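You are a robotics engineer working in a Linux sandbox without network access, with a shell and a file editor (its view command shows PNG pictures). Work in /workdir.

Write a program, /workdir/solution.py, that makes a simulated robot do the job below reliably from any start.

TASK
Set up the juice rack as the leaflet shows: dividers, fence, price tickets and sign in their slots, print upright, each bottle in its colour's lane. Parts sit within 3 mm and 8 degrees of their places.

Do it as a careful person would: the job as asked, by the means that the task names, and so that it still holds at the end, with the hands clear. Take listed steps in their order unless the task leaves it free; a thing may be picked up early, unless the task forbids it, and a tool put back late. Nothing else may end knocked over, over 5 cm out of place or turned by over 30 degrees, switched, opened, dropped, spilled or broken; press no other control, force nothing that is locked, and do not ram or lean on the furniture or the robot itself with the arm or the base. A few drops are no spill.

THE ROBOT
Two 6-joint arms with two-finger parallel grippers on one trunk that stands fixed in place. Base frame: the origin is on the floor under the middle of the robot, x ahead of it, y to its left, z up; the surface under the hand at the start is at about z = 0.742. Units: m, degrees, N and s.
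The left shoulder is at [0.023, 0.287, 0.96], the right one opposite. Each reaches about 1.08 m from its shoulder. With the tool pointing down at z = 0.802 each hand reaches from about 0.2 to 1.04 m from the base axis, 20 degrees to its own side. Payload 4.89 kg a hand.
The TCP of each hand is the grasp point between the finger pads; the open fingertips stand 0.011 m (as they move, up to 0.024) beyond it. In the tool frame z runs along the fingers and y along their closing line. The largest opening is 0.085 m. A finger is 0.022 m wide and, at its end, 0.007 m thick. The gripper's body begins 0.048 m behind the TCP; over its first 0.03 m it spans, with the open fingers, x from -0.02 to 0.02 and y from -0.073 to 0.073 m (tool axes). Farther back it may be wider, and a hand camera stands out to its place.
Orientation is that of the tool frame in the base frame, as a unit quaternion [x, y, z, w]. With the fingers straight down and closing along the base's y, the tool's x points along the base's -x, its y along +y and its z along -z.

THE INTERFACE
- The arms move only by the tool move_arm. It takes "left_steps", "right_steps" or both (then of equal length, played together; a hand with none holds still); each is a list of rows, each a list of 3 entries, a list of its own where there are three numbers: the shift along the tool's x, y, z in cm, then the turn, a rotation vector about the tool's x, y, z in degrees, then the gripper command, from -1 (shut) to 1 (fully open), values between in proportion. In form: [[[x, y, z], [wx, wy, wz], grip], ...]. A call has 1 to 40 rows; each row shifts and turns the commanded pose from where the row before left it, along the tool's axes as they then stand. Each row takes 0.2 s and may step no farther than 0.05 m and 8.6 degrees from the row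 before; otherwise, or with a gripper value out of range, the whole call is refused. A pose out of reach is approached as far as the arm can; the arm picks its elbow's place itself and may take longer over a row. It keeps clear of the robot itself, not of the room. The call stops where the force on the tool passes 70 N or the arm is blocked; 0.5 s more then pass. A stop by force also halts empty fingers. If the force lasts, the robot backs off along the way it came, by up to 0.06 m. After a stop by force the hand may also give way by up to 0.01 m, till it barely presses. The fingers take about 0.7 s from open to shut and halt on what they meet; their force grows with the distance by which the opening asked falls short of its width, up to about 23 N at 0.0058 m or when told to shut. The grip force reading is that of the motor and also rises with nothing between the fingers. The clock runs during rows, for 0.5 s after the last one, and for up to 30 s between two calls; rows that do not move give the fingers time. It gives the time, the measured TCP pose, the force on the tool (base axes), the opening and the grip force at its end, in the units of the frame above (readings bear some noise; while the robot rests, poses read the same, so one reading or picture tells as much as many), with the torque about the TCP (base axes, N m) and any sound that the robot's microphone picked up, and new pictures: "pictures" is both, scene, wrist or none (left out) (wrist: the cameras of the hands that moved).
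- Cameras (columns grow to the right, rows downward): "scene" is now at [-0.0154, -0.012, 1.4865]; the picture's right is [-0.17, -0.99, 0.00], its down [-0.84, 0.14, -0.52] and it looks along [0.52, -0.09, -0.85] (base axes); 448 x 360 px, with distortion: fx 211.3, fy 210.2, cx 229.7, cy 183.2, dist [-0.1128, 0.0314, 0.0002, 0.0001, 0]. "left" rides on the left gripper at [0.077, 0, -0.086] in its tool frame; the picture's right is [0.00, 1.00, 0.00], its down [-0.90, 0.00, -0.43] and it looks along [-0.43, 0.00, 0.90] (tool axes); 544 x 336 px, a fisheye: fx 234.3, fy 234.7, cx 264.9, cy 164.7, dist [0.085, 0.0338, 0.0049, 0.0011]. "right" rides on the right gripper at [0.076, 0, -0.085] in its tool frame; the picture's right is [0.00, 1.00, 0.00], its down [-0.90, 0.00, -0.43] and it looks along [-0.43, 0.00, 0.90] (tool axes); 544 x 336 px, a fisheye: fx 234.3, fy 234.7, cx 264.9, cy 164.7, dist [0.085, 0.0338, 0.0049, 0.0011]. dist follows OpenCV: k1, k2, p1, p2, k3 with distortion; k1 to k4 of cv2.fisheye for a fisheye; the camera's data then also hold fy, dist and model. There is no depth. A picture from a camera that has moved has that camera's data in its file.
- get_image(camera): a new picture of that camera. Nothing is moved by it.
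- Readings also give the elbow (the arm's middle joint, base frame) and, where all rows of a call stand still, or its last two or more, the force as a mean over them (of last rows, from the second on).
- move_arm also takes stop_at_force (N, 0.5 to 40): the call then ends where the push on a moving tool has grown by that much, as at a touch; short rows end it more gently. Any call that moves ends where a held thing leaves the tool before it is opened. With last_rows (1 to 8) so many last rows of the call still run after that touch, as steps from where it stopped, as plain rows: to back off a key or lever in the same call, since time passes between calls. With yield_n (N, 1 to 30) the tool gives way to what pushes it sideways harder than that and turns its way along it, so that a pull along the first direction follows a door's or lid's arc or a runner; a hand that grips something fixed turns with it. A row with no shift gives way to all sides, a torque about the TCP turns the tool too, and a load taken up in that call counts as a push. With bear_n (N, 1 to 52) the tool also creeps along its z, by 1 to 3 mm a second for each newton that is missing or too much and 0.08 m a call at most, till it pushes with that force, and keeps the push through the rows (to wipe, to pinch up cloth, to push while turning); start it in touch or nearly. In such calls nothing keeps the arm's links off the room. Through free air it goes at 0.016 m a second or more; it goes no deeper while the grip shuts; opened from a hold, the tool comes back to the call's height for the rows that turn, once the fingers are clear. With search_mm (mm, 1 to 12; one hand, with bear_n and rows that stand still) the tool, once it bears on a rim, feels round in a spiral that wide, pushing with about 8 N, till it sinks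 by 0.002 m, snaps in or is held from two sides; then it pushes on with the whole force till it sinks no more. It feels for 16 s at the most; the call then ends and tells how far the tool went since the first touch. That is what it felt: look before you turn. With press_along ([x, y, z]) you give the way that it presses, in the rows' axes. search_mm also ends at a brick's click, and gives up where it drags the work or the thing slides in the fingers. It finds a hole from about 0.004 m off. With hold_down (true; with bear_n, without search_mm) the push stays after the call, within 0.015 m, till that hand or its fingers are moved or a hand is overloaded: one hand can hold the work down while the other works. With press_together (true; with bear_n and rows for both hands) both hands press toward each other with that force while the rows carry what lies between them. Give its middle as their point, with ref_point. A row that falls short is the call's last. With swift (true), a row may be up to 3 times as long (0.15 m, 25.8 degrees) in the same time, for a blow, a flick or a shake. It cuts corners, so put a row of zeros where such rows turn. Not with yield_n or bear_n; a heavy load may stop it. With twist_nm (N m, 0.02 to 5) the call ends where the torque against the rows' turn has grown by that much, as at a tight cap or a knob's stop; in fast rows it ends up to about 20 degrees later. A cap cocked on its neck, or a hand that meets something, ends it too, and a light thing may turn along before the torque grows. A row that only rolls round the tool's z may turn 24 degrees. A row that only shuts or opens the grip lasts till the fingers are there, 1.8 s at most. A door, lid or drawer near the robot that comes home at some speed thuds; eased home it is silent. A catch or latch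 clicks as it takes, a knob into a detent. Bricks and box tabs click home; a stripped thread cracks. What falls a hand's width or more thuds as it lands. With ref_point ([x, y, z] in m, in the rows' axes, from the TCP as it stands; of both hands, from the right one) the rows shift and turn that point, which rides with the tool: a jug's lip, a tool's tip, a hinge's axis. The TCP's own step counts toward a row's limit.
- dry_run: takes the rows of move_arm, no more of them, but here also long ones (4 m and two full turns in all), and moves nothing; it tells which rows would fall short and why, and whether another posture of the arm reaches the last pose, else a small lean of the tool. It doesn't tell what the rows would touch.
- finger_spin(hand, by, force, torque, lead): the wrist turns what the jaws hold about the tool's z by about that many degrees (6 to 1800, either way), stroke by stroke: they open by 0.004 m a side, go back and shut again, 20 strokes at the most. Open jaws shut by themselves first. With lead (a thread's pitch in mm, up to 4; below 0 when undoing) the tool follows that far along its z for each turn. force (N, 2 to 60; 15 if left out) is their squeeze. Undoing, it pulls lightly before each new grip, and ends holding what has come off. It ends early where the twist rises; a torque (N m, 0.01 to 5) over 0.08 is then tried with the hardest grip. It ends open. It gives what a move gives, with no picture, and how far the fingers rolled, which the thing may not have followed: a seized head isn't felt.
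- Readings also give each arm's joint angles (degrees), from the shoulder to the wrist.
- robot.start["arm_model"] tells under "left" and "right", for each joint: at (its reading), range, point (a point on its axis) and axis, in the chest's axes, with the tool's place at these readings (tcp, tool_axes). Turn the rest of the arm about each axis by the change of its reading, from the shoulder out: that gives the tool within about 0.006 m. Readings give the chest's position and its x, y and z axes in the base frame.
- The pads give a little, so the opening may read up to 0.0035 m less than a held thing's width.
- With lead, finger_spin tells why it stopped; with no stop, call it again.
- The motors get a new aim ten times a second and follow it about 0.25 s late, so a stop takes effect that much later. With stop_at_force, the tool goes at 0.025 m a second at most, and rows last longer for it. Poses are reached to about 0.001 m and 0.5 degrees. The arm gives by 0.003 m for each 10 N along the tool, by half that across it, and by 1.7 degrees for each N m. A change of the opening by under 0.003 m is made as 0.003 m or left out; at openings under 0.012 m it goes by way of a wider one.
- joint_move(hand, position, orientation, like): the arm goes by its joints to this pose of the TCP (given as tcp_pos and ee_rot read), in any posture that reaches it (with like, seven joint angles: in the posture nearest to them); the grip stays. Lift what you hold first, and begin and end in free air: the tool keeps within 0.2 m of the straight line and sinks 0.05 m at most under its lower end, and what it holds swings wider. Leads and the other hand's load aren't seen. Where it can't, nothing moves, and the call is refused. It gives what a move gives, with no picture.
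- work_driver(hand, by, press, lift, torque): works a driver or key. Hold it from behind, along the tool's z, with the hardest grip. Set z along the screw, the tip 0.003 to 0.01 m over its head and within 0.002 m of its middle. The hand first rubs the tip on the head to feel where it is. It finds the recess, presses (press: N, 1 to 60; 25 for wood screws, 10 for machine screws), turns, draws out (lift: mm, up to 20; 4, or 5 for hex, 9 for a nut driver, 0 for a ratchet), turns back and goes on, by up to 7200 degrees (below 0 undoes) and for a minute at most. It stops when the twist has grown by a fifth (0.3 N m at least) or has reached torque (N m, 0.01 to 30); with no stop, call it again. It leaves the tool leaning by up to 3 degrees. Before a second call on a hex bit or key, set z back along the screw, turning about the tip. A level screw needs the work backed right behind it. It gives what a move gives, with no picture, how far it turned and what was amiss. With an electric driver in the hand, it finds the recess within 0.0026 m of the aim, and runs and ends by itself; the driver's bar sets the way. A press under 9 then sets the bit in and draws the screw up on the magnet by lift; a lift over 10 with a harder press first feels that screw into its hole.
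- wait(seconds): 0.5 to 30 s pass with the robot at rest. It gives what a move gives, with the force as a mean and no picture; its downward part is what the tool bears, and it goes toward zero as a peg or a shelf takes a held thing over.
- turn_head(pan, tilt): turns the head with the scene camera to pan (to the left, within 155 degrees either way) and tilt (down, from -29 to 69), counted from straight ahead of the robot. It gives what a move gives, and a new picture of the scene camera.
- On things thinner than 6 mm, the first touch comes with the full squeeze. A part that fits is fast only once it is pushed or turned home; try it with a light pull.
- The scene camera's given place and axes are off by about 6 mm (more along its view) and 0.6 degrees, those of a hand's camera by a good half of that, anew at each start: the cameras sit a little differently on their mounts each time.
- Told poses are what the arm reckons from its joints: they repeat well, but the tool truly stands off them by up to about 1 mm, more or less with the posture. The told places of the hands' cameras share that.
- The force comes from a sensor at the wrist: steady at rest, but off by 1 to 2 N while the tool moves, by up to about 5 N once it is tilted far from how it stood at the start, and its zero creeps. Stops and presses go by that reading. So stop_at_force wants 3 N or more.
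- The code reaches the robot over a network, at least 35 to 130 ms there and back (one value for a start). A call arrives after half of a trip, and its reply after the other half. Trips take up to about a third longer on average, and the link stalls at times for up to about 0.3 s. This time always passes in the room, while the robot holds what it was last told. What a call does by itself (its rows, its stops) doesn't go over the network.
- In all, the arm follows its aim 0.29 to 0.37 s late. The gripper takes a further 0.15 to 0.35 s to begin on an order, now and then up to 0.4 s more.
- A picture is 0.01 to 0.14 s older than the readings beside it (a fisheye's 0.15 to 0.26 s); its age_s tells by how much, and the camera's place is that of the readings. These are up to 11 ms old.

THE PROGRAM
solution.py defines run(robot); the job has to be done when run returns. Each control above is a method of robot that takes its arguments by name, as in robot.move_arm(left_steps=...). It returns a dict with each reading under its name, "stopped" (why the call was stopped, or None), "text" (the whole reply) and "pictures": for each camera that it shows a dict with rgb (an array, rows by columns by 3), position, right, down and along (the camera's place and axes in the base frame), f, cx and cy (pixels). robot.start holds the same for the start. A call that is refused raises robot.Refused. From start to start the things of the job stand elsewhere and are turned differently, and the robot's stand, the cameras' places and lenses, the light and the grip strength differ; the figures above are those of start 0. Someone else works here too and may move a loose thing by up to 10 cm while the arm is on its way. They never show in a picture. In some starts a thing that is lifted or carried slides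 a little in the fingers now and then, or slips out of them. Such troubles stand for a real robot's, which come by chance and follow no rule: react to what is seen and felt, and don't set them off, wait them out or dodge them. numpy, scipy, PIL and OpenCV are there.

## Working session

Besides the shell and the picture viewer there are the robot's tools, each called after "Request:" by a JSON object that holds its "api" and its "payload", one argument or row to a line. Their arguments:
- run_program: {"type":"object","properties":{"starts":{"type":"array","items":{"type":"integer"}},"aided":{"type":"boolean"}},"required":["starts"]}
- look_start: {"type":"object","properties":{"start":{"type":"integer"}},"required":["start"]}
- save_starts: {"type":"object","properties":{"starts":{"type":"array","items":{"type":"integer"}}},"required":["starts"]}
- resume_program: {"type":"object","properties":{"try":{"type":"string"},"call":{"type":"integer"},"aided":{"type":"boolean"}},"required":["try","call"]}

Start 0 reads:
time: 0.0
left_tcp_pos: [0.5397, 0.1491, 1.0409]
left_ee_rot: [0.0, 1.0, 0.0, -0.001]
left_ft_force: [0.0, 0.0, 0.0]
left_moment: [0.0, 0.0, 0.0]
left_grip_width: 0.0852
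left_grasp_force: 0.0
left_joint angles: [15.4, 7.5, 0.0, 97.1, 104.5, 90.0, 15.4]
left_elbow: [0.1109, 0.3989, 1.3809]
right_tcp_pos: [0.5333, -0.2924, 1.0816]
right_ee_rot: [0.0, 1.0, 0.0, 0.0]
right_ft_force: [0.0, 0.0, 0.0]
right_moment: [0.0, 0.0, 0.0]
right_grip_width: 0.0852
right_grasp_force: 0.0
right_joint angles: [-0.8, -2.1, 0.0, 101.0, 98.9, 90.0, -0.8]
right_elbow: [0.0441, -0.4131, 1.3847]
chest position: [-0.0, -0.0001, 0.96]
chest axes: [[1.0, 0.0, 0.0], [0.0, 1.0, 0.0], [0.0, 0.0, 1.0]]
head pan, tilt: [-9.6, 58.4]
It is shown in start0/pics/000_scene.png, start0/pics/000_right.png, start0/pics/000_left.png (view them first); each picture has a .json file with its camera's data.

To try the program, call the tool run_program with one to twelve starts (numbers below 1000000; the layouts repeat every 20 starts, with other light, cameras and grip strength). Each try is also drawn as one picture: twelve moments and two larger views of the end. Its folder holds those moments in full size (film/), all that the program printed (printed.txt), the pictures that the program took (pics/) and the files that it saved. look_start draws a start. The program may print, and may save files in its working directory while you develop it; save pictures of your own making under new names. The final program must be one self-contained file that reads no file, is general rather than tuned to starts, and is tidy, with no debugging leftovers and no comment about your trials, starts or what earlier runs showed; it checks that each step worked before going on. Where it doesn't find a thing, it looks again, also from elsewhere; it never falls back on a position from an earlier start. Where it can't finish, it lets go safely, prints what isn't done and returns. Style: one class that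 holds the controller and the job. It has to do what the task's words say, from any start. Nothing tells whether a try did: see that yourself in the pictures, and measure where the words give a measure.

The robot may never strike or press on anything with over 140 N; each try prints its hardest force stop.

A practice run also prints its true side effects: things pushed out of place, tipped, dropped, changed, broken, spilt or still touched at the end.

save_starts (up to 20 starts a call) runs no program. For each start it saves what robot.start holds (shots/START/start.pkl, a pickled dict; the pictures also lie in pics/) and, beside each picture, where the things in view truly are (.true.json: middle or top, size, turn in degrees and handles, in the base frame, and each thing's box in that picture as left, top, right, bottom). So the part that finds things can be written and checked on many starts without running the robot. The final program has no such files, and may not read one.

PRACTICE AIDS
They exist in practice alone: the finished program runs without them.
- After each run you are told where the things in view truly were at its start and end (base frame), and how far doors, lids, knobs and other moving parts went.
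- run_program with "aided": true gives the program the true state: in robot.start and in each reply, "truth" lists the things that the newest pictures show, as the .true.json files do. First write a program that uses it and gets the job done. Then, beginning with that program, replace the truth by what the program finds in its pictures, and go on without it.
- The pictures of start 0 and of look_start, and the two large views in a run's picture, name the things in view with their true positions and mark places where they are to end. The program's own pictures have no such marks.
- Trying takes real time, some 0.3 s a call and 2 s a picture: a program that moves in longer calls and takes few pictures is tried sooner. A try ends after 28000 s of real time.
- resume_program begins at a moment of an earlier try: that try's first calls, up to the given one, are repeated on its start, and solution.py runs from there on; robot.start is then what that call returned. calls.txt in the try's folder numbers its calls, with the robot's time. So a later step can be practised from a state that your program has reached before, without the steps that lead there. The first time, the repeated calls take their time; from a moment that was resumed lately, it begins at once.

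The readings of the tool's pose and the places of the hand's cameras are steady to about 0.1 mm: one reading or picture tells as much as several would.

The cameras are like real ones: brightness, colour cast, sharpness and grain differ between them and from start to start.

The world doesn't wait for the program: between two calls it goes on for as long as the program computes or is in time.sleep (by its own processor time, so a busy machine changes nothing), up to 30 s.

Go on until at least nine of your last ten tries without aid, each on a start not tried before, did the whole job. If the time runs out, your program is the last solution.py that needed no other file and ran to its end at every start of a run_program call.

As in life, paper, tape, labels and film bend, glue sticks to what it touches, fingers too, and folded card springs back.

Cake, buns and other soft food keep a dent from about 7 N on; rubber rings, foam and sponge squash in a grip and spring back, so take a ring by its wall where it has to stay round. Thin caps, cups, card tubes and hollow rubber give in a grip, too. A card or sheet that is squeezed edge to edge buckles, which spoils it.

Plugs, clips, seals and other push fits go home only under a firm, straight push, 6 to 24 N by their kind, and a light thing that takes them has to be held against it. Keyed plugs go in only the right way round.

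```bash
cd /workdir; ls -laR . | head -50; cat start0/pics/*.json; nproc; free -g; python3 -c "import cv2, scipy, numpy; print(cv2.__version__, scipy.__version__, numpy.__version__)"
```

```text
.:
total 16
drwxr-xr-x  4 agent agent 4096 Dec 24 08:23 .
drwxr-xr-x 22 root  root  4096 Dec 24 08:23 ..
drwxr-xr-x  2 agent agent 4096 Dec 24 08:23 pics
drwxr-xr-x  3 agent agent 4096 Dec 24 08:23 start0

./pics:
total 8
drwxr-xr-x 2 agent agent 4096 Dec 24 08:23 .
drwxr-xr-x 4 agent agent 4096 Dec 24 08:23 ..

./start0:
total 12
drwxr-xr-x 3 agent agent 4096 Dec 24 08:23 .
drwxr-xr-x 4 agent agent 4096 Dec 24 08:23 ..
drwxr-xr-x 2 agent agent 4096 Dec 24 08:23 pics

./start0/pics:
total 836
drwxr-xr-x 2 agent agent   4096 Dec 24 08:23 .
drwxr-xr-x 3 agent agent   4096 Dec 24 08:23 ..
-rw-r--r-- 1 agent agent    266 Jan  1  1970 000_left.json
-rw-r--r-- 1 agent agent 285221 Jan  1  1970 000_left.png
-rw-r--r-- 1 agent agent    270 Jan  1  1970 000_right.json
-rw-r--r-- 1 agent agent 271394 Jan  1  1970 000_right.png
-rw-r--r-- 1 agent agent    278 Jan  1  1970 000_scene.json
-rw-r--r-- 1 agent agent 270903 Jan  1  1970 000_scene.png
{"position": [0.4635, 0.1493, 1.1274], "right": [-0.0009, 1.0, 0.0007], "down": [0.903, 0.0004, 0.4296], "along": [0.4296, 0.001, -0.903], "f": 234.3, "cx": 264.9, "cy": 164.7, "fy": 234.7, "dist": [0.085, 0.0338, 0.0049, 0.0011], "model": "fisheye", "age_s": 0.203}{"position": [0.4569, -0.2924, 1.1665], "right": [-0.0016, 1.0, 0.0014], "down": [0.9031, 0.0008, 0.4295], "along": [0.4295, 0.0019, -0.9031], "f": 234.3, "cx": 264.9, "cy": 164.7, "fy": 234.7, "dist": [0.085, 0.0338, 0.0049, 0.0011], "model": "fisheye", "age_s": 0.161}{"position": [-0.0154, -0.012, 1.4865], "right": [-0.1672, -0.9859, 0.0], "down": [-0.8394, 0.1423, -0.5246], "along": [0.5172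, -0.0877, -0.8514], "f": 211.3, "cx": 229.7, "cy": 183.2, "fy": 210.2, "dist": [-0.1128, 0.0314, 0.0002, 0.0001, 0], "model": "radial", "age_s": 0.027}2
               total        used        free      shared  buff/cache   available
Mem:               3           0           3           0           0           3
Swap:              0           0           0
4.12.0 1.16.1 2.3.5
```

View /workdir/start0/pics/000_scene.png

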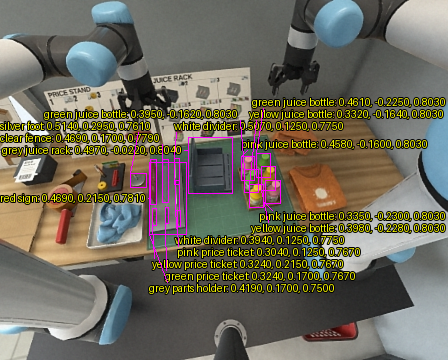

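View /workdir/start0/pics/000_right.png

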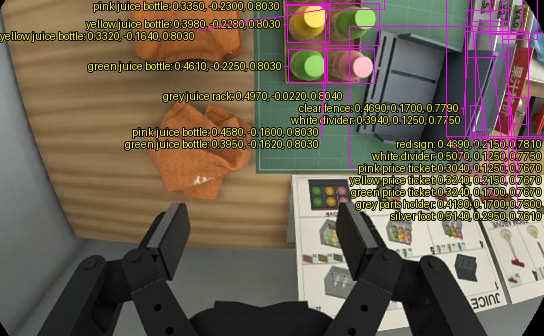

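View /workdir/start0/pics/000_left.png

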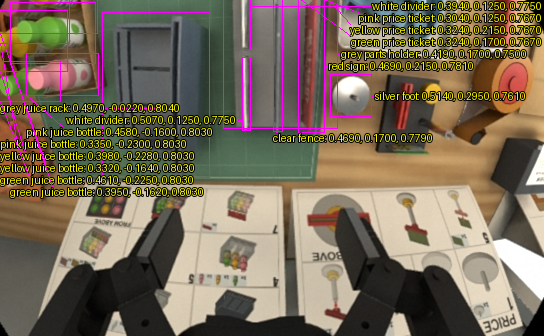

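Request:
{"api": "save_starts", "payload": {
  "starts": [0,1,2,3,4,5,6,7,8,9,10,11,12,13,14,15,16,17,18,19]
}}

```text
shots/0: start.pkl, pics/000_scene.true.json, pics/000_right.true.json, pics/000_left.true.json
shots/1: start.pkl, pics/000_scene.true.json, pics/000_right.true.json, pics/000_left.true.json
shots/2: start.pkl, pics/000_scene.true.json, pics/000_right.true.json, pics/000_left.true.json
shots/3: start.pkl, pics/000_scene.true.json, pics/000_right.true.json, pics/000_left.true.json
shots/4: start.pkl, pics/000_scene.true.json, pics/000_right.true.json, pics/000_left.true.json
shots/5: start.pkl, pics/000_scene.true.json, pics/000_right.true.json, pics/000_left.true.json
shots/6: start.pkl, pics/000_scene.true.json, pics/000_right.true.json, pics/000_left.true.json
shots/7: start.pkl, pics/000_scene.true.json, pics/000_right.true.json, pics/000_left.true.json
shots/8: start.pkl, pics/000_scene.true.json, pics/000_right.true.json, pics/000_left.true.json
shots/9: start.pkl, pics/000_scene.true.json, pics/000_right.true.json, pics/000_left.true.json
shots/10: start.pkl, pics/000_scene.true.json, pics/000_right.true.json, pics/000_left.true.json
shots/11: start.pkl, pics/000_scene.true.json, pics/000_right.true.json, pics/000_left.true.json
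shots/12: start.pkl, pics/000_scene.true.json, pics/000_right.true.json, pics/000_left.true.json
shots/13: start.pkl, pics/000_scene.true.json, pics/000_right.true.json, pics/000_left.true.json
shots/14: start.pkl, pics/000_scene.true.json, pics/000_right.true.json, pics/000_left.true.json
shots/15: start.pkl, pics/000_scene.true.json, pics/000_right.true.json, pics/000_left.true.json
shots/16: start.pkl, pics/000_scene.true.json, pics/000_right.true.json, pics/000_left.true.json
shots/17: start.pkl, pics/000_scene.true.json, pics/000_right.true.json, pics/000_left.true.json
shots/18: start.pkl, pics/000_scene.true.json, pics/000_right.true.json, pics/000_left.true.json
shots/19: start.pkl, pics/000_scene.true.json, pics/000_right.true.json, pics/000_left.true.json
```

```bash
cd /workdir; ls -la shots/0 shots/0/pics; cat shots/0/pics/000_scene.true.json; echo; python3 -c "
import pickle
d=pickle.load(open('shots/0/start.pkl','rb'))
for k,v in d.items():
    if k=='pictures':
        for c,p in v.items(): print(c,{a:(b if a!='rgb' else b.shape) for a,b in p.items()})
    else: print(k,':',v)
"
```

```text
shots/0:
total 1564
drwxr-xr-x  3 agent agent    4096 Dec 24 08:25 .
drwxr-xr-x 22 agent agent    4096 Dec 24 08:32 ..
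drwxr-xr-x  2 agent agent    4096 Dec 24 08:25 pics
-rw-r--r--  1 agent agent 1585554 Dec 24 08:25 start.pkl

shots/0/pics:
total 784
drwxr-xr-x 2 agent agent   4096 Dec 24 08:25 .
drwxr-xr-x 3 agent agent   4096 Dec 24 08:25 ..
-rw-r--r-- 1 agent agent    266 Jan  1  1970 000_left.json
-rw-r--r-- 1 agent agent 261293 Jan  1  1970 000_left.png
-rw-r--r-- 1 agent agent   2823 Jan  1  1970 000_left.true.json
-rw-r--r-- 1 agent agent    270 Jan  1  1970 000_right.json
-rw-r--r-- 1 agent agent 248690 Jan  1  1970 000_right.png
-rw-r--r-- 1 agent agent   2824 Jan  1  1970 000_right.true.json
-rw-r--r-- 1 agent agent    278 Jan  1  1970 000_scene.json
-rw-r--r-- 1 agent agent 255262 Jan  1  1970 000_scene.png
-rw-r--r-- 1 agent agent   2849 Jan  1  1970 000_scene.true.json
{"time_s": 0.0, "things": [{"name": "grey juice rack", "centre": [0.497, -0.022, 0.804], "size": [0.192, 0.155, 0.125], "yaw": -6.0, "tilt": 0, "foot_top_z": [0.742, 0.867], "box": [188, 137, 232, 193]}, {"name": "red sign", "centre": [0.469, 0.215, 0.781], "size": [0.176, 0.003, 0.07], "yaw": 0.0, "tilt": 0, "foot_top_z": [0.746, 0.816], "box": [150, 159, 156, 204]}, {"name": "clear fence", "centre": [0.469, 0.17, 0.779], "size": [0.176, 0.003, 0.066], "yaw": 0.0, "tilt": 0, "foot_top_z": [0.746, 0.812], "box": [162, 159, 168, 202]}, {"name": "white divider", "centre": [0.507, 0.125, 0.775], "size": [0.1, 0.003, 0.058], "yaw": 0.0, "tilt": 0, "foot_top_z": [0.746, 0.804], "box": [174, 158, 179, 184]}, {"name": "white divider", "centre": [0.394, 0.125, 0.775], "size": [0.1, 0.003, 0.058], "yaw": 0.0, "tilt": 0, "foot_top_z": [0.746, 0.804], "box": [175, 180, 179, 210]}, {"name": "pink price ticket", "centre": [0.304, 0.125, 0.767], "size": [0.052, 0.002, 0.042], "yaw": 0.0, "tilt": 0, "foot_top_z": [0.746, 0.788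], "box": [177, 210, 180, 226]}, {"name": "yellow price ticket", "centre": [0.324, 0.215, 0.767], "size": [0.052, 0.002, 0.042], "yaw": 0.0, "tilt": 0, "foot_top_z": [0.746, 0.788], "box": [152, 208, 156, 225]}, {"name": "green price ticket", "centre": [0.324, 0.17, 0.767], "size": [0.052, 0.002, 0.042], "yaw": 0.0, "tilt": 0, "foot_top_z": [0.746, 0.788], "box": [165, 207, 168, 223]}, {"name": "pink juice bottle", "centre": [0.458, -0.16, 0.803], "size": [0.046, 0.046, 0.115], "yaw": -105.0, "tilt": 0, "foot_top_z": [0.746, 0.861], "box": [241, 156, 254, 180]}, {"name": "pink juice bottle", "centre": [0.335, -0.23, 0.803], "size": [0.046, 0.046, 0.115], "yaw": -96.0, "tilt": 0, "foot_top_z": [0.746, 0.861], "box": [265, 180, 280, 203]}, {"name": "yellow juice bottle", "centre": [0.398, -0.228, 0.803], "size": [0.046, 0.046, 0.115], "yaw": -88.0, "tilt": 0, "foot_top_z": [0.746, 0.861], "box": [261, 166, 275, 190]}, {"name": "yellow juice bottle", "centre": [0.332, -0.164, 0.803], "size": [0.046, 0.046, 0.115], "yaw": -62.0, "tilt": 0, "foot_top_z": [0.746, 0.861], "box": [249, 184, 263, 207]}, {"name": "green juice bottle", "centre": [0.461, -0.225, 0.803], "size": [0.046, 0.046, 0.115], "yaw": -71.0, "tilt": 0, "foot_top_z": [0.746, 0.861], "box": [256, 153, 270, 177]}, {"name": "green juice bottle", "centre": [0.395, -0.162, 0.803], "size": [0.046, 0.046, 0.115], "yaw": -79.0, "tilt": 0, "foot_top_z": [0.746, 0.861], "box": [244, 169, 258, 192]}, {"name": "grey parts holder", "centre": [0.419, 0.17, 0.75], "size": [0.128, 0.296, 0.016], "yaw": -90.0, "tilt": 0, "foot_top_z": [0.742, 0.758], "box": [149, 162, 186, 234]}, {"name": "silver foot", "centre": [0.514, 0.295, 0.761], "size": [0.066, 0.066, 0.042], "yaw": 90.0, "tilt": 0, "foot_top_z": [0.74, 0.782], "box": [130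, 173, 146, 187]}]}
stopped : None
text : time: 0.0
left_tcp_pos: [0.5397, 0.1491, 1.0409]
left_ee_rot: [0.0, 1.0, 0.0, -0.001]
left_ft_force: [0.0, 0.0, 0.0]
left_moment: [0.0, 0.0, 0.0]
left_grip_width: 0.0852
left_grasp_force: 0.0
left_joint angles: [15.4, 7.5, 0.0, 97.1, 104.5, 90.0, 15.4]
left_elbow: [0.1109, 0.3989, 1.3809]
right_tcp_pos: [0.5333, -0.2924, 1.0816]
right_ee_rot: [0.0, 1.0, 0.0, 0.0]
right_ft_force: [0.0, 0.0, 0.0]
right_moment: [0.0, 0.0, 0.0]
right_grip_width: 0.0852
right_grasp_force: 0.0
right_joint angles: [-0.8, -2.1, 0.0, 101.0, 98.9, 90.0, -0.8]
right_elbow: [0.0441, -0.4131, 1.3847]
chest position: [-0.0, -0.0001, 0.96]
chest axes: [[1.0, 0.0, 0.0], [0.0, 1.0, 0.0], [0.0, 0.0, 1.0]]
head pan, tilt: [-9.6, 58.4]
time : 0.0
left_tcp_pos : [0.5397, 0.1491, 1.0409]
left_ee_rot : [0.0, 1.0, 0.0, -0.001]
left_ft_force : [0.0, 0.0, 0.0]
left_moment : [0.0, 0.0, 0.0]
left_grip_width : 0.0852
left_grasp_force : 0.0
left_joint angles : [15.4, 7.5, 0.0, 97.1, 104.5, 90.0, 15.4]
left_elbow : [0.1109, 0.3989, 1.3809]
right_tcp_pos : [0.5333, -0.2924, 1.0816]
right_ee_rot : [0.0, 1.0, 0.0, 0.0]
right_ft_force : [0.0, 0.0, 0.0]
right_moment : [0.0, 0.0, 0.0]
right_grip_width : 0.0852
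right_grasp_force : 0.0
right_joint angles : [-0.8, -2.1, 0.0, 101.0, 98.9, 90.0, -0.8]
right_elbow : [0.0441, -0.4131, 1.3847]
chest position : [-0.0, -0.0001, 0.96]
chest axes : [[1.0, 0.0, 0.0], [0.0, 1.0, 0.0], [0.0, 0.0, 1.0]]
head pan, tilt : [-9.6, 58.4]
scene {'position': array([-0.0154, -0.012 ,  1.4865]), 'right': array([-0.1672, -0.9859,  0.    ]), 'down': array([-0.8394,  0.1423, -0.5246]), 'along': array([ 0.5172, -0.0877, -0.8514]), 'f': 211.3, 'cx': 229.7, 'cy': 183.2, 'fy': 210.2, 'dist': array([-1.128e-01,  3.140e-02,  2.000e-04,  1.000e-04,  0.000e+00]), 'model': 'radial', 'age_s': 0.027, 'rgb': (360, 448, 3)}
right {'position': array([ 0.4569, -0.2924,  1.1665]), 'right': array([-0.0016,  1.    ,  0.0014]), 'down': array([9.031e-01, 8.000e-04, 4.295e-01]), 'along': array([ 0.4295,  0.0019, -0.9031]), 'f': 234.3, 'cx': 264.9, 'cy': 164.7, 'fy': 234.7, 'dist': array([0.085 , 0.0338, 0.0049, 0.0011]), 'model': 'fisheye', 'age_s': 0.161, 'rgb': (336, 544, 3)}
left {'position': array([0.4635, 0.1493, 1.1274]), 'right': array([-9.e-04,  1.e+00,  7.e-04]), 'down': array([9.030e-01, 4.000e-04, 4.296e-01]), 'along': array([ 0.4296,  0.001 , -0.903 ]), 'f': 234.3, 'cx': 264.9, 'cy': 164.7, 'fy': 234.7, 'dist': array([0.085 , 0.0338, 0.0049, 0.0011]), 'model': 'fisheye', 'age_s': 0.203, 'rgb': (336, 544, 3)}
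arm_model : {'left': {'at': [15.38, 7.47, 0.0, 97.09, 104.51, 89.98, 15.37], 'range': [[-170.0, 170.0], [-95.0, 112.0], [0.0, 0.0], [2.0, 164.0], [-66.0, 273.0], [-170.0, 170.0], [-175.0, 175.0]], 'point': [[0.06, 0.42, 0.0], [0.0234, 0.2869, 0.0], [0.0234, 0.2869, 0.0], [0.1115, 0.3986, 0.4214], [0.4773, 0.298, 0.3228], [0.4436, 0.1755, 0.3228], [0.5399, 0.149, 0.2227]], 'axis': [[0.0, 0.0, -1.0], [0.2652, 0.9642, 0.0], [0.0, 0.0, 0.0], [0.2652, 0.9642, 0.0], [-0.2652, -0.9642, 0.0], [0.9642, -0.2652, -0.001], [0.001, 0.0001, 1.0]], 'slides': [False, False, False, False, False, False, False], 'tcp': [0.5397, 0.149, 0.0807], 'tool_axes': [[-1.0, 0.0002, 0.001], [0.0002, 1.0, -0.0001], [-0.001, -0.0001, -1.0]]}, 'right': {'at': [-0.77, -2.1, 0.0, 101.04, 98.92, 89.99, -0.78], 'range': [[-170.0, 170.0], [-95.0, 112.0], [0.0, 0.0], [2.0, 164.0], [-66.0, 273.0], [-170.0, 170.0], [-175.0, 175.0]], 'point': [[0.06, -0.42, 0.0], [0.0618, -0.282, 0.0], [0.0618, -0.282, 0.0], [0.0445, -0.4128, 0.4247], [0.4317, -0.418, 0.3638], [0.4334, -0.291, 0.3638], [0.5334, -0.2923, 0.2638]], 'axis': [[0.0, 0.0, 1.0], [0.0134, 0.9999, 0.0], [0.0, 0.0, 0.0], [0.0134, 0.9999, 0.0], [-0.0134, -0.9999, 0.0], [-0.9999, 0.0134, 0.0002], [-0.0002, 0.0002, -1.0]], 'slides': [False, False, False, False, False, False, False], 'tcp': [0.5333, -0.2923, 0.1218], 'tool_axes': [[-1.0, -0.0003, 0.0002], [-0.0003, 1.0, 0.0002], [-0.0002, 0.0002, -1.0]]}}
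```

Request:
{"api": "look_start", "payload": {
  "start": 1
}}

```text
time: 0.0
left_tcp_pos: [0.6765, 0.2214, 1.0467]
left_ee_rot: [0.001, 1.0, 0.0, 0.0]
left_ft_force: [0.0, 0.0, 0.0]
left_moment: [0.0, 0.0, 0.0]
left_grip_width: 0.0853
left_grasp_force: 0.1
left_joint angles: [5.9, 20.4, 0.0, 79.9, 100.2, 90.0, 5.8]
left_elbow: [0.2059, 0.3978, 1.3579]
right_tcp_pos: [0.6542, -0.4218, 1.0101]
right_ee_rot: [0.001, 1.0, 0.0, 0.0]
right_ft_force: [0.0, 0.0, 0.0]
right_moment: [0.0, 0.0, 0.0]
right_grip_width: 0.0853
right_grasp_force: 0.2
right_joint angles: [-13.2, 14.4, 0.0, 93.4, 107.8, 90.0, -13.1]
right_elbow: [0.164, -0.437, 1.3721]
chest position: [0.0, 0.0, 0.9598]
chest axes: [[1.0, 0.0, 0.0], [0.0, 1.0, 0.0], [0.0, 0.0, 1.0]]
head pan, tilt: [1.7, 59.7]
pictures: runs/002_start1/pics/000_scene.png, runs/002_start1/pics/000_right.png, runs/002_start1/pics/000_left.png
```

```bash
cd /workdir; mkdir -p tmp; cat > up.py <<'E'
import sys,cv2,numpy as np
# up.py out scale cols files...
out,s,cols=sys.argv[1],float(sys.argv[2]),int(sys.argv[3])
ims=[cv2.imread(f) for f in sys.argv[4:]]
ims=[cv2.resize(i,None,fx=s,fy=s,interpolation=cv2.INTER_CUBIC if s>1 else cv2.INTER_AREA) for i in ims]
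h=max(i.shape[0] for i in ims);w=max(i.shape[1] for i in ims)
rows=(len(ims)+cols-1)//cols
o=np.zeros((rows*h,cols*w,3),np.uint8)
for k,i in enumerate(ims): o[k//cols*h:k//cols*h+i.shape[0],k%cols*w:k%cols*w+i.shape[1]]=i
cv2.imwrite(out,o)
E
python3 up.py tmp/a.png 3 1 shots/0/pics/000_scene.png; python3 up.py tmp/b.png 2.5 1 shots/0/pics/000_left.png shots/0/pics/000_right.png; python3 up.py tmp/c.png 1 4 shots/{0,1,2,3,4,5,6,7,8,9,10,11}/pics/000_scene.png
```

```text
(no output)
```

View /workdir/tmp/a.png

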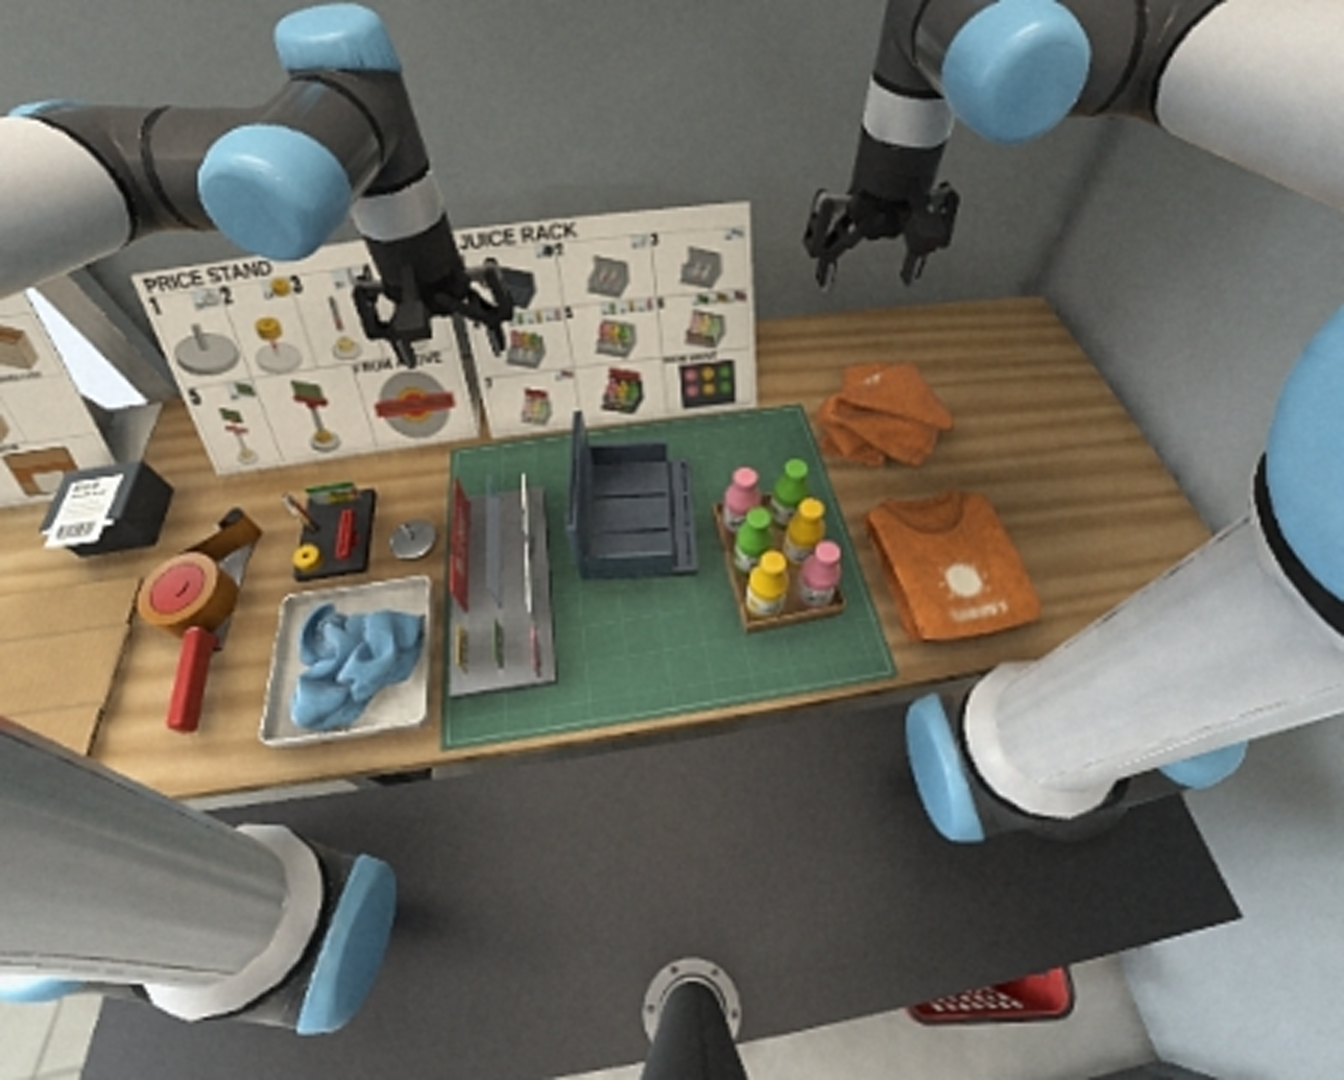

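View /workdir/tmp/b.png

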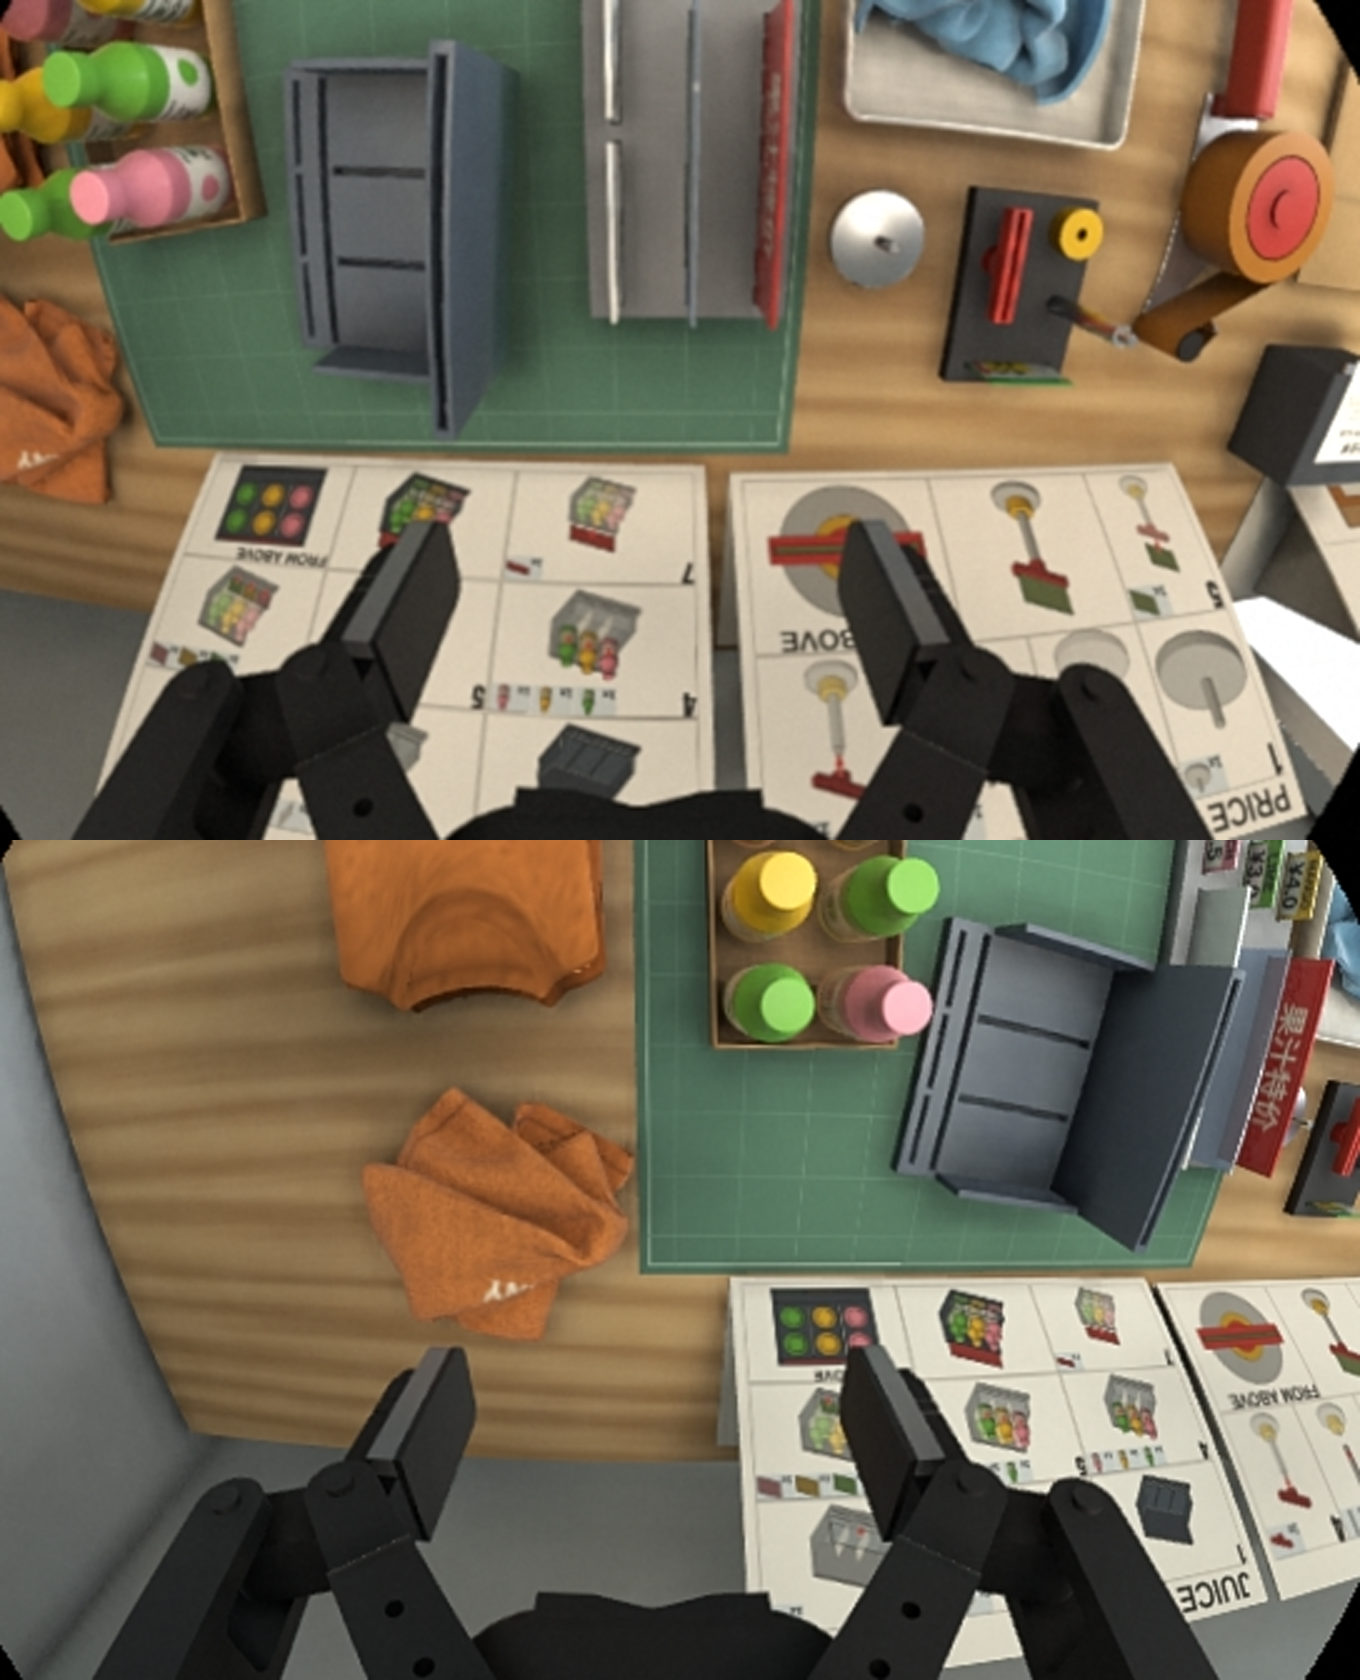

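View /workdir/tmp/c.png

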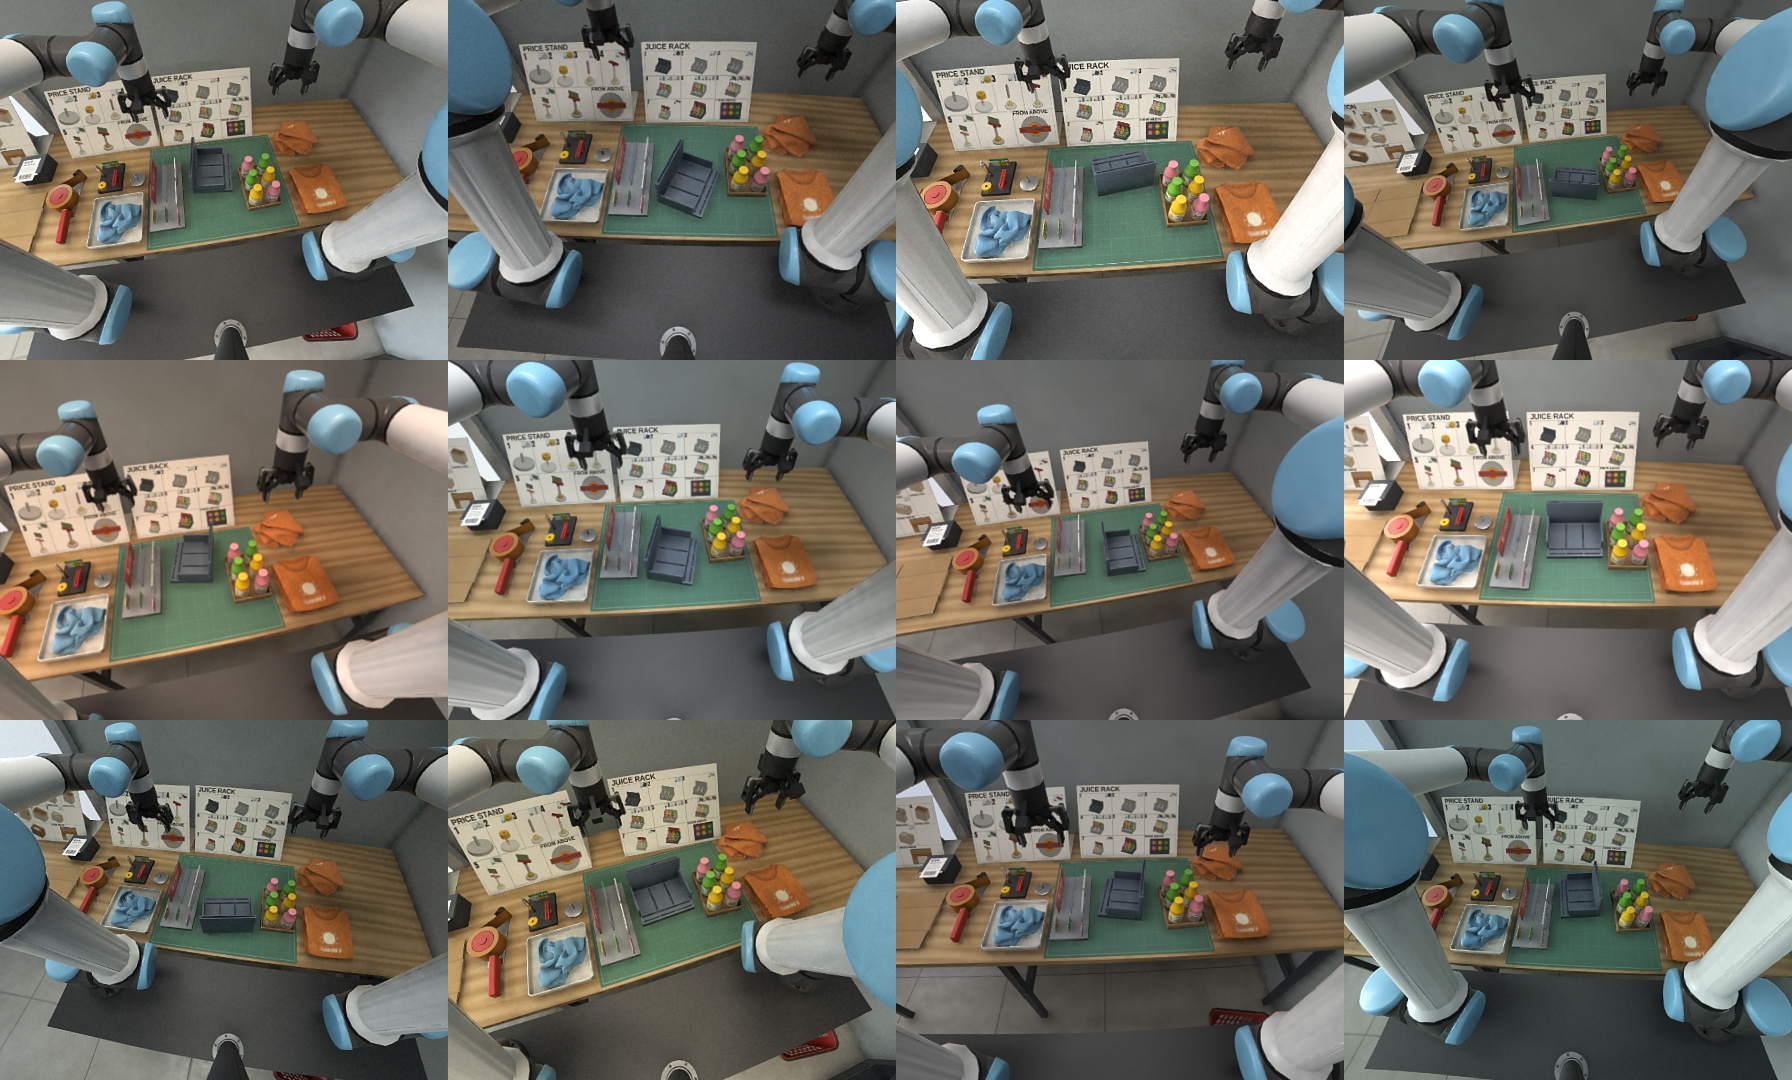

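```bash
cd /workdir; python3 -c "
import json,pickle,numpy as np
for s in range(20):
    d=pickle.load(open(f'shots/{s}/start.pkl','rb'))
    t=json.load(open(f'shots/{s}/pics/000_scene.true.json'))['things']
    g=lambda n:[x for x in t if n in x['name']]
    r=g('rack')[0];h=g('holder')[0]
    b=np.array([x['centre'] for x in g('bottle')])
    print(s,'rack',r['centre'],r['yaw'],r['size'],r['foot_top_z'][0],'hold',h['centre'][:2],h['yaw'],'bot',b.mean(0).round(3)[:2],len(b),'L',d['left_tcp_pos'],'R',d['right_tcp_pos'])
for s in range(20):
    t=json.load(open(f'shots/{s}/pics/000_scene.true.json'))['things']
    g=lambda n:[x for x in t if n in x['name']]
    h=g('holder')[0];a=np.radians(h['yaw']+90);R=np.array([[np.cos(a),np.sin(a)],[-np.sin(a),np.cos(a)]])
    print(s,' '.join(x['name'][:7]+str((R@(np.array(x['centre'][:2])-h['centre'][:2])*1000).round().astype(int).tolist()).replace(' ','')+str(int(x['yaw'])) for x in t if x['size'][1]<0.005), [x['name'] for x in t if not any(k in x['name'] for k in ['rack','bottle','ticket','divider','fence','red sign','holder'])])
"

```

```text
0 rack [0.497, -0.022, 0.804] -6.0 [0.192, 0.155, 0.125] 0.742 hold [0.419, 0.17] -90.0 bot [ 0.397 -0.195] 6 L [0.5397, 0.1491, 1.0409] R [0.5333, -0.2924, 1.0816]Traceback (most recent call last):
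  File "<string>", line 7, in <module>
    r=g('rack')[0];h=g('holder')[0]
                     ~~~~~~~~~~~^^^
IndexError: list index out of range
```

```bash
cd /workdir; python3 -c "
import json,pickle,numpy as np
for s in range(20):
    d=pickle.load(open(f'shots/{s}/start.pkl','rb'))
    t=json.load(open(f'shots/{s}/pics/000_scene.true.json'))['things']
    g=lambda n:[x for x in t if n in x['name']]
    b=np.array([x['centre'] for x in g('bottle')]);m=b.mean(0)
    p=d['pictures']
    print(s,' '.join(x['name'][0]+str(((np.array(x['centre'])-m)[:2]*1000).round().astype(int).tolist()).replace(' ','')+str(int(x['yaw'])) for x in g('bottle')), p['scene']['position'],p['scene']['f'],p['left']['f'],p['left']['cx'],p['left']['cy'],p['right']['f'],d['head pan, tilt'])
"

```

```text
0 p[61,35]-105 p[-62,-35]-96 y[1,-33]-88 y[-65,31]-62 g[64,-30]-71 g[-2,33]-79 [-0.0154 -0.012   1.4865] 211.3 234.3 264.9 164.7 234.3 [-9.6, 58.4]
1 p[64,33]-107 p[-63,-32]-98 y[0,-33]-90 y[-62,34]-64 g[63,-33]-73 g[1,33]-81 [-0.016   0.002   1.4849] 242.0 234.3 264.9 164.7 234.3 [1.7, 59.7]
2 p[63,34]-107 p[-63,-33]-98 y[0,-33]-90 y[-63,33]-64 g[63,-32]-73 g[0,33]-81 [-0.0122 -0.0058  1.4892] 259.0 234.3 264.9 164.7 234.3 [-4.5, 56.3]
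3 p[63,33]-107 p[-63,-33]-98 y[0,-33]-90 y[-63,33]-64 g[63,-33]-73 g[0,33]-81 b[0,0]-90 [-0.0141 -0.0112  1.4878] 192.9 234.3 264.9 164.7 234.3 [-8.8, 57.3]
4 p[63,33]-107 p[-63,-33]-98 y[0,-33]-90 y[-63,33]-64 g[63,-33]-73 g[0,33]-81 [-0.0059 -0.0173  1.4993] 241.1 234.3 264.9 164.7 234.3 [-12.2, 48.9]
5 p[61,36]-104 p[-61,-36]-95 y[1,-33]-87 y[-65,29]-61 g[64,-30]-70 g[-2,33]-78 b[0,0]-87 [-0.0111 -0.0051  1.4904] 240.0 234.3 264.9 164.7 234.3 [-3.9, 55.3]
6 p[63,34]-107 p[-63,-33]-98 y[0,-33]-90 y[-63,33]-64 g[63,-32]-73 g[0,33]-81 [-0.0093 -0.0147  1.4941] 210.9 234.3 264.9 164.7 234.3 [-10.9, 52.6]
7 p[63,33]-107 p[-63,-33]-98 y[0,-33]-90 y[-63,33]-64 g[63,-33]-73 g[0,33]-81 [-1.2500e-02  8.0000e-04  1.4886e+00] 252.5 234.3 264.9 164.7 234.3 [0.6, 56.7]
8 p[63,33]-107 p[-63,-33]-98 y[0,-33]-90 y[-63,33]-64 g[63,-33]-73 g[0,33]-81 [-0.0151  0.0098  1.4864] 208.5 234.3 264.9 164.7 234.3 [7.9, 58.4]
9 p[65,29]-111 p[-65,-28]-102 y[-2,-33]-94 y[-61,38]-68 g[61,-37]-77 g[2,33]-85 [-0.0177 -0.0231  1.4871] 242.8 234.3 264.9 164.7 234.3 [-18.6, 57.9]
10 p[61,37]-103 p[-61,-37]-94 y[2,-33]-86 y[-65,29]-60 g[65,-29]-69 g[-2,33]-77 b[0,0]-86 [-0.0052 -0.0032  1.4977] 263.7 234.3 264.9 164.7 234.3 [-2.2, 49.9]
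11 p[60,39]-102 p[-60,-39]-93 y[3,-32]-85 y[-65,27]-59 g[66,-27]-68 g[-3,32]-76 [-0.0117  0.0028  1.4895] 209.9 234.3 264.9 164.7 234.3 [2.2, 56.0]
12 p[62,35]-105 p[-61,-35]-96 y[2,-33]-88 y[-64,31]-62 g[64,-31]-71 g[-1,33]-79 [-0.0085 -0.0134  1.4948] 234.2 234.3 264.9 164.7 234.3 [-9.7, 52.1]
13 p[63,33]-107 p[-63,-33]-98 y[0,-33]-90 y[-63,33]-64 g[63,-33]-73 g[0,33]-81 [-0.0142 -0.0073  1.4872] 241.0 234.3 264.9 164.7 234.3 [-5.9, 57.8]
14 p[64,32]-107 p[-63,-33]-98 y[0,-33]-90 y[-62,33]-64 g[63,-34]-73 g[1,33]-81 [-1.2000e-02 -2.0000e-04  1.4892e+00] 255.5 234.3 264.9 164.7 234.3 [-0.2, 56.3]
15 p[63,33]-107 p[-63,-32]-98 y[0,-33]-90 y[-63,34]-64 g[63,-33]-73 g[0,33]-81 [-1.6800e-02 -5.0000e-04  1.4841e+00] 241.5 234.3 264.9 164.7 234.3 [-0.4, 60.3]
16 p[63,33]-107 p[-63,-33]-98 y[0,-33]-90 y[-63,33]-64 g[63,-33]-73 g[0,33]-81 b[0,0]-90 [-0.0079 -0.0213  1.4978] 231.5 234.3 264.9 164.7 234.3 [-15.3, 49.9]
17 p[63,33]-107 p[-63,-33]-98 y[0,-33]-90 y[-63,33]-64 g[63,-33]-73 g[0,33]-81 [-0.0101 -0.0107  1.4922] 207.4 234.3 264.9 164.7 234.3 [-8.0, 54.0]
18 p[63,33]-107 p[-63,-33]-98 y[0,-33]-90 y[-63,33]-64 g[63,-33]-73 g[0,33]-81 [-0.0142  0.0018  1.4868] 223.6 234.3 264.9 164.7 234.3 [1.4, 58.1]
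19 p[63,33]-107 p[-63,-33]-98 y[0,-33]-90 y[-63,33]-64 g[63,-33]-73 g[0,33]-81 [-0.0107 -0.0116  1.4916] 226.4 234.3 264.9 164.7 234.3 [-8.7, 54.4]
```

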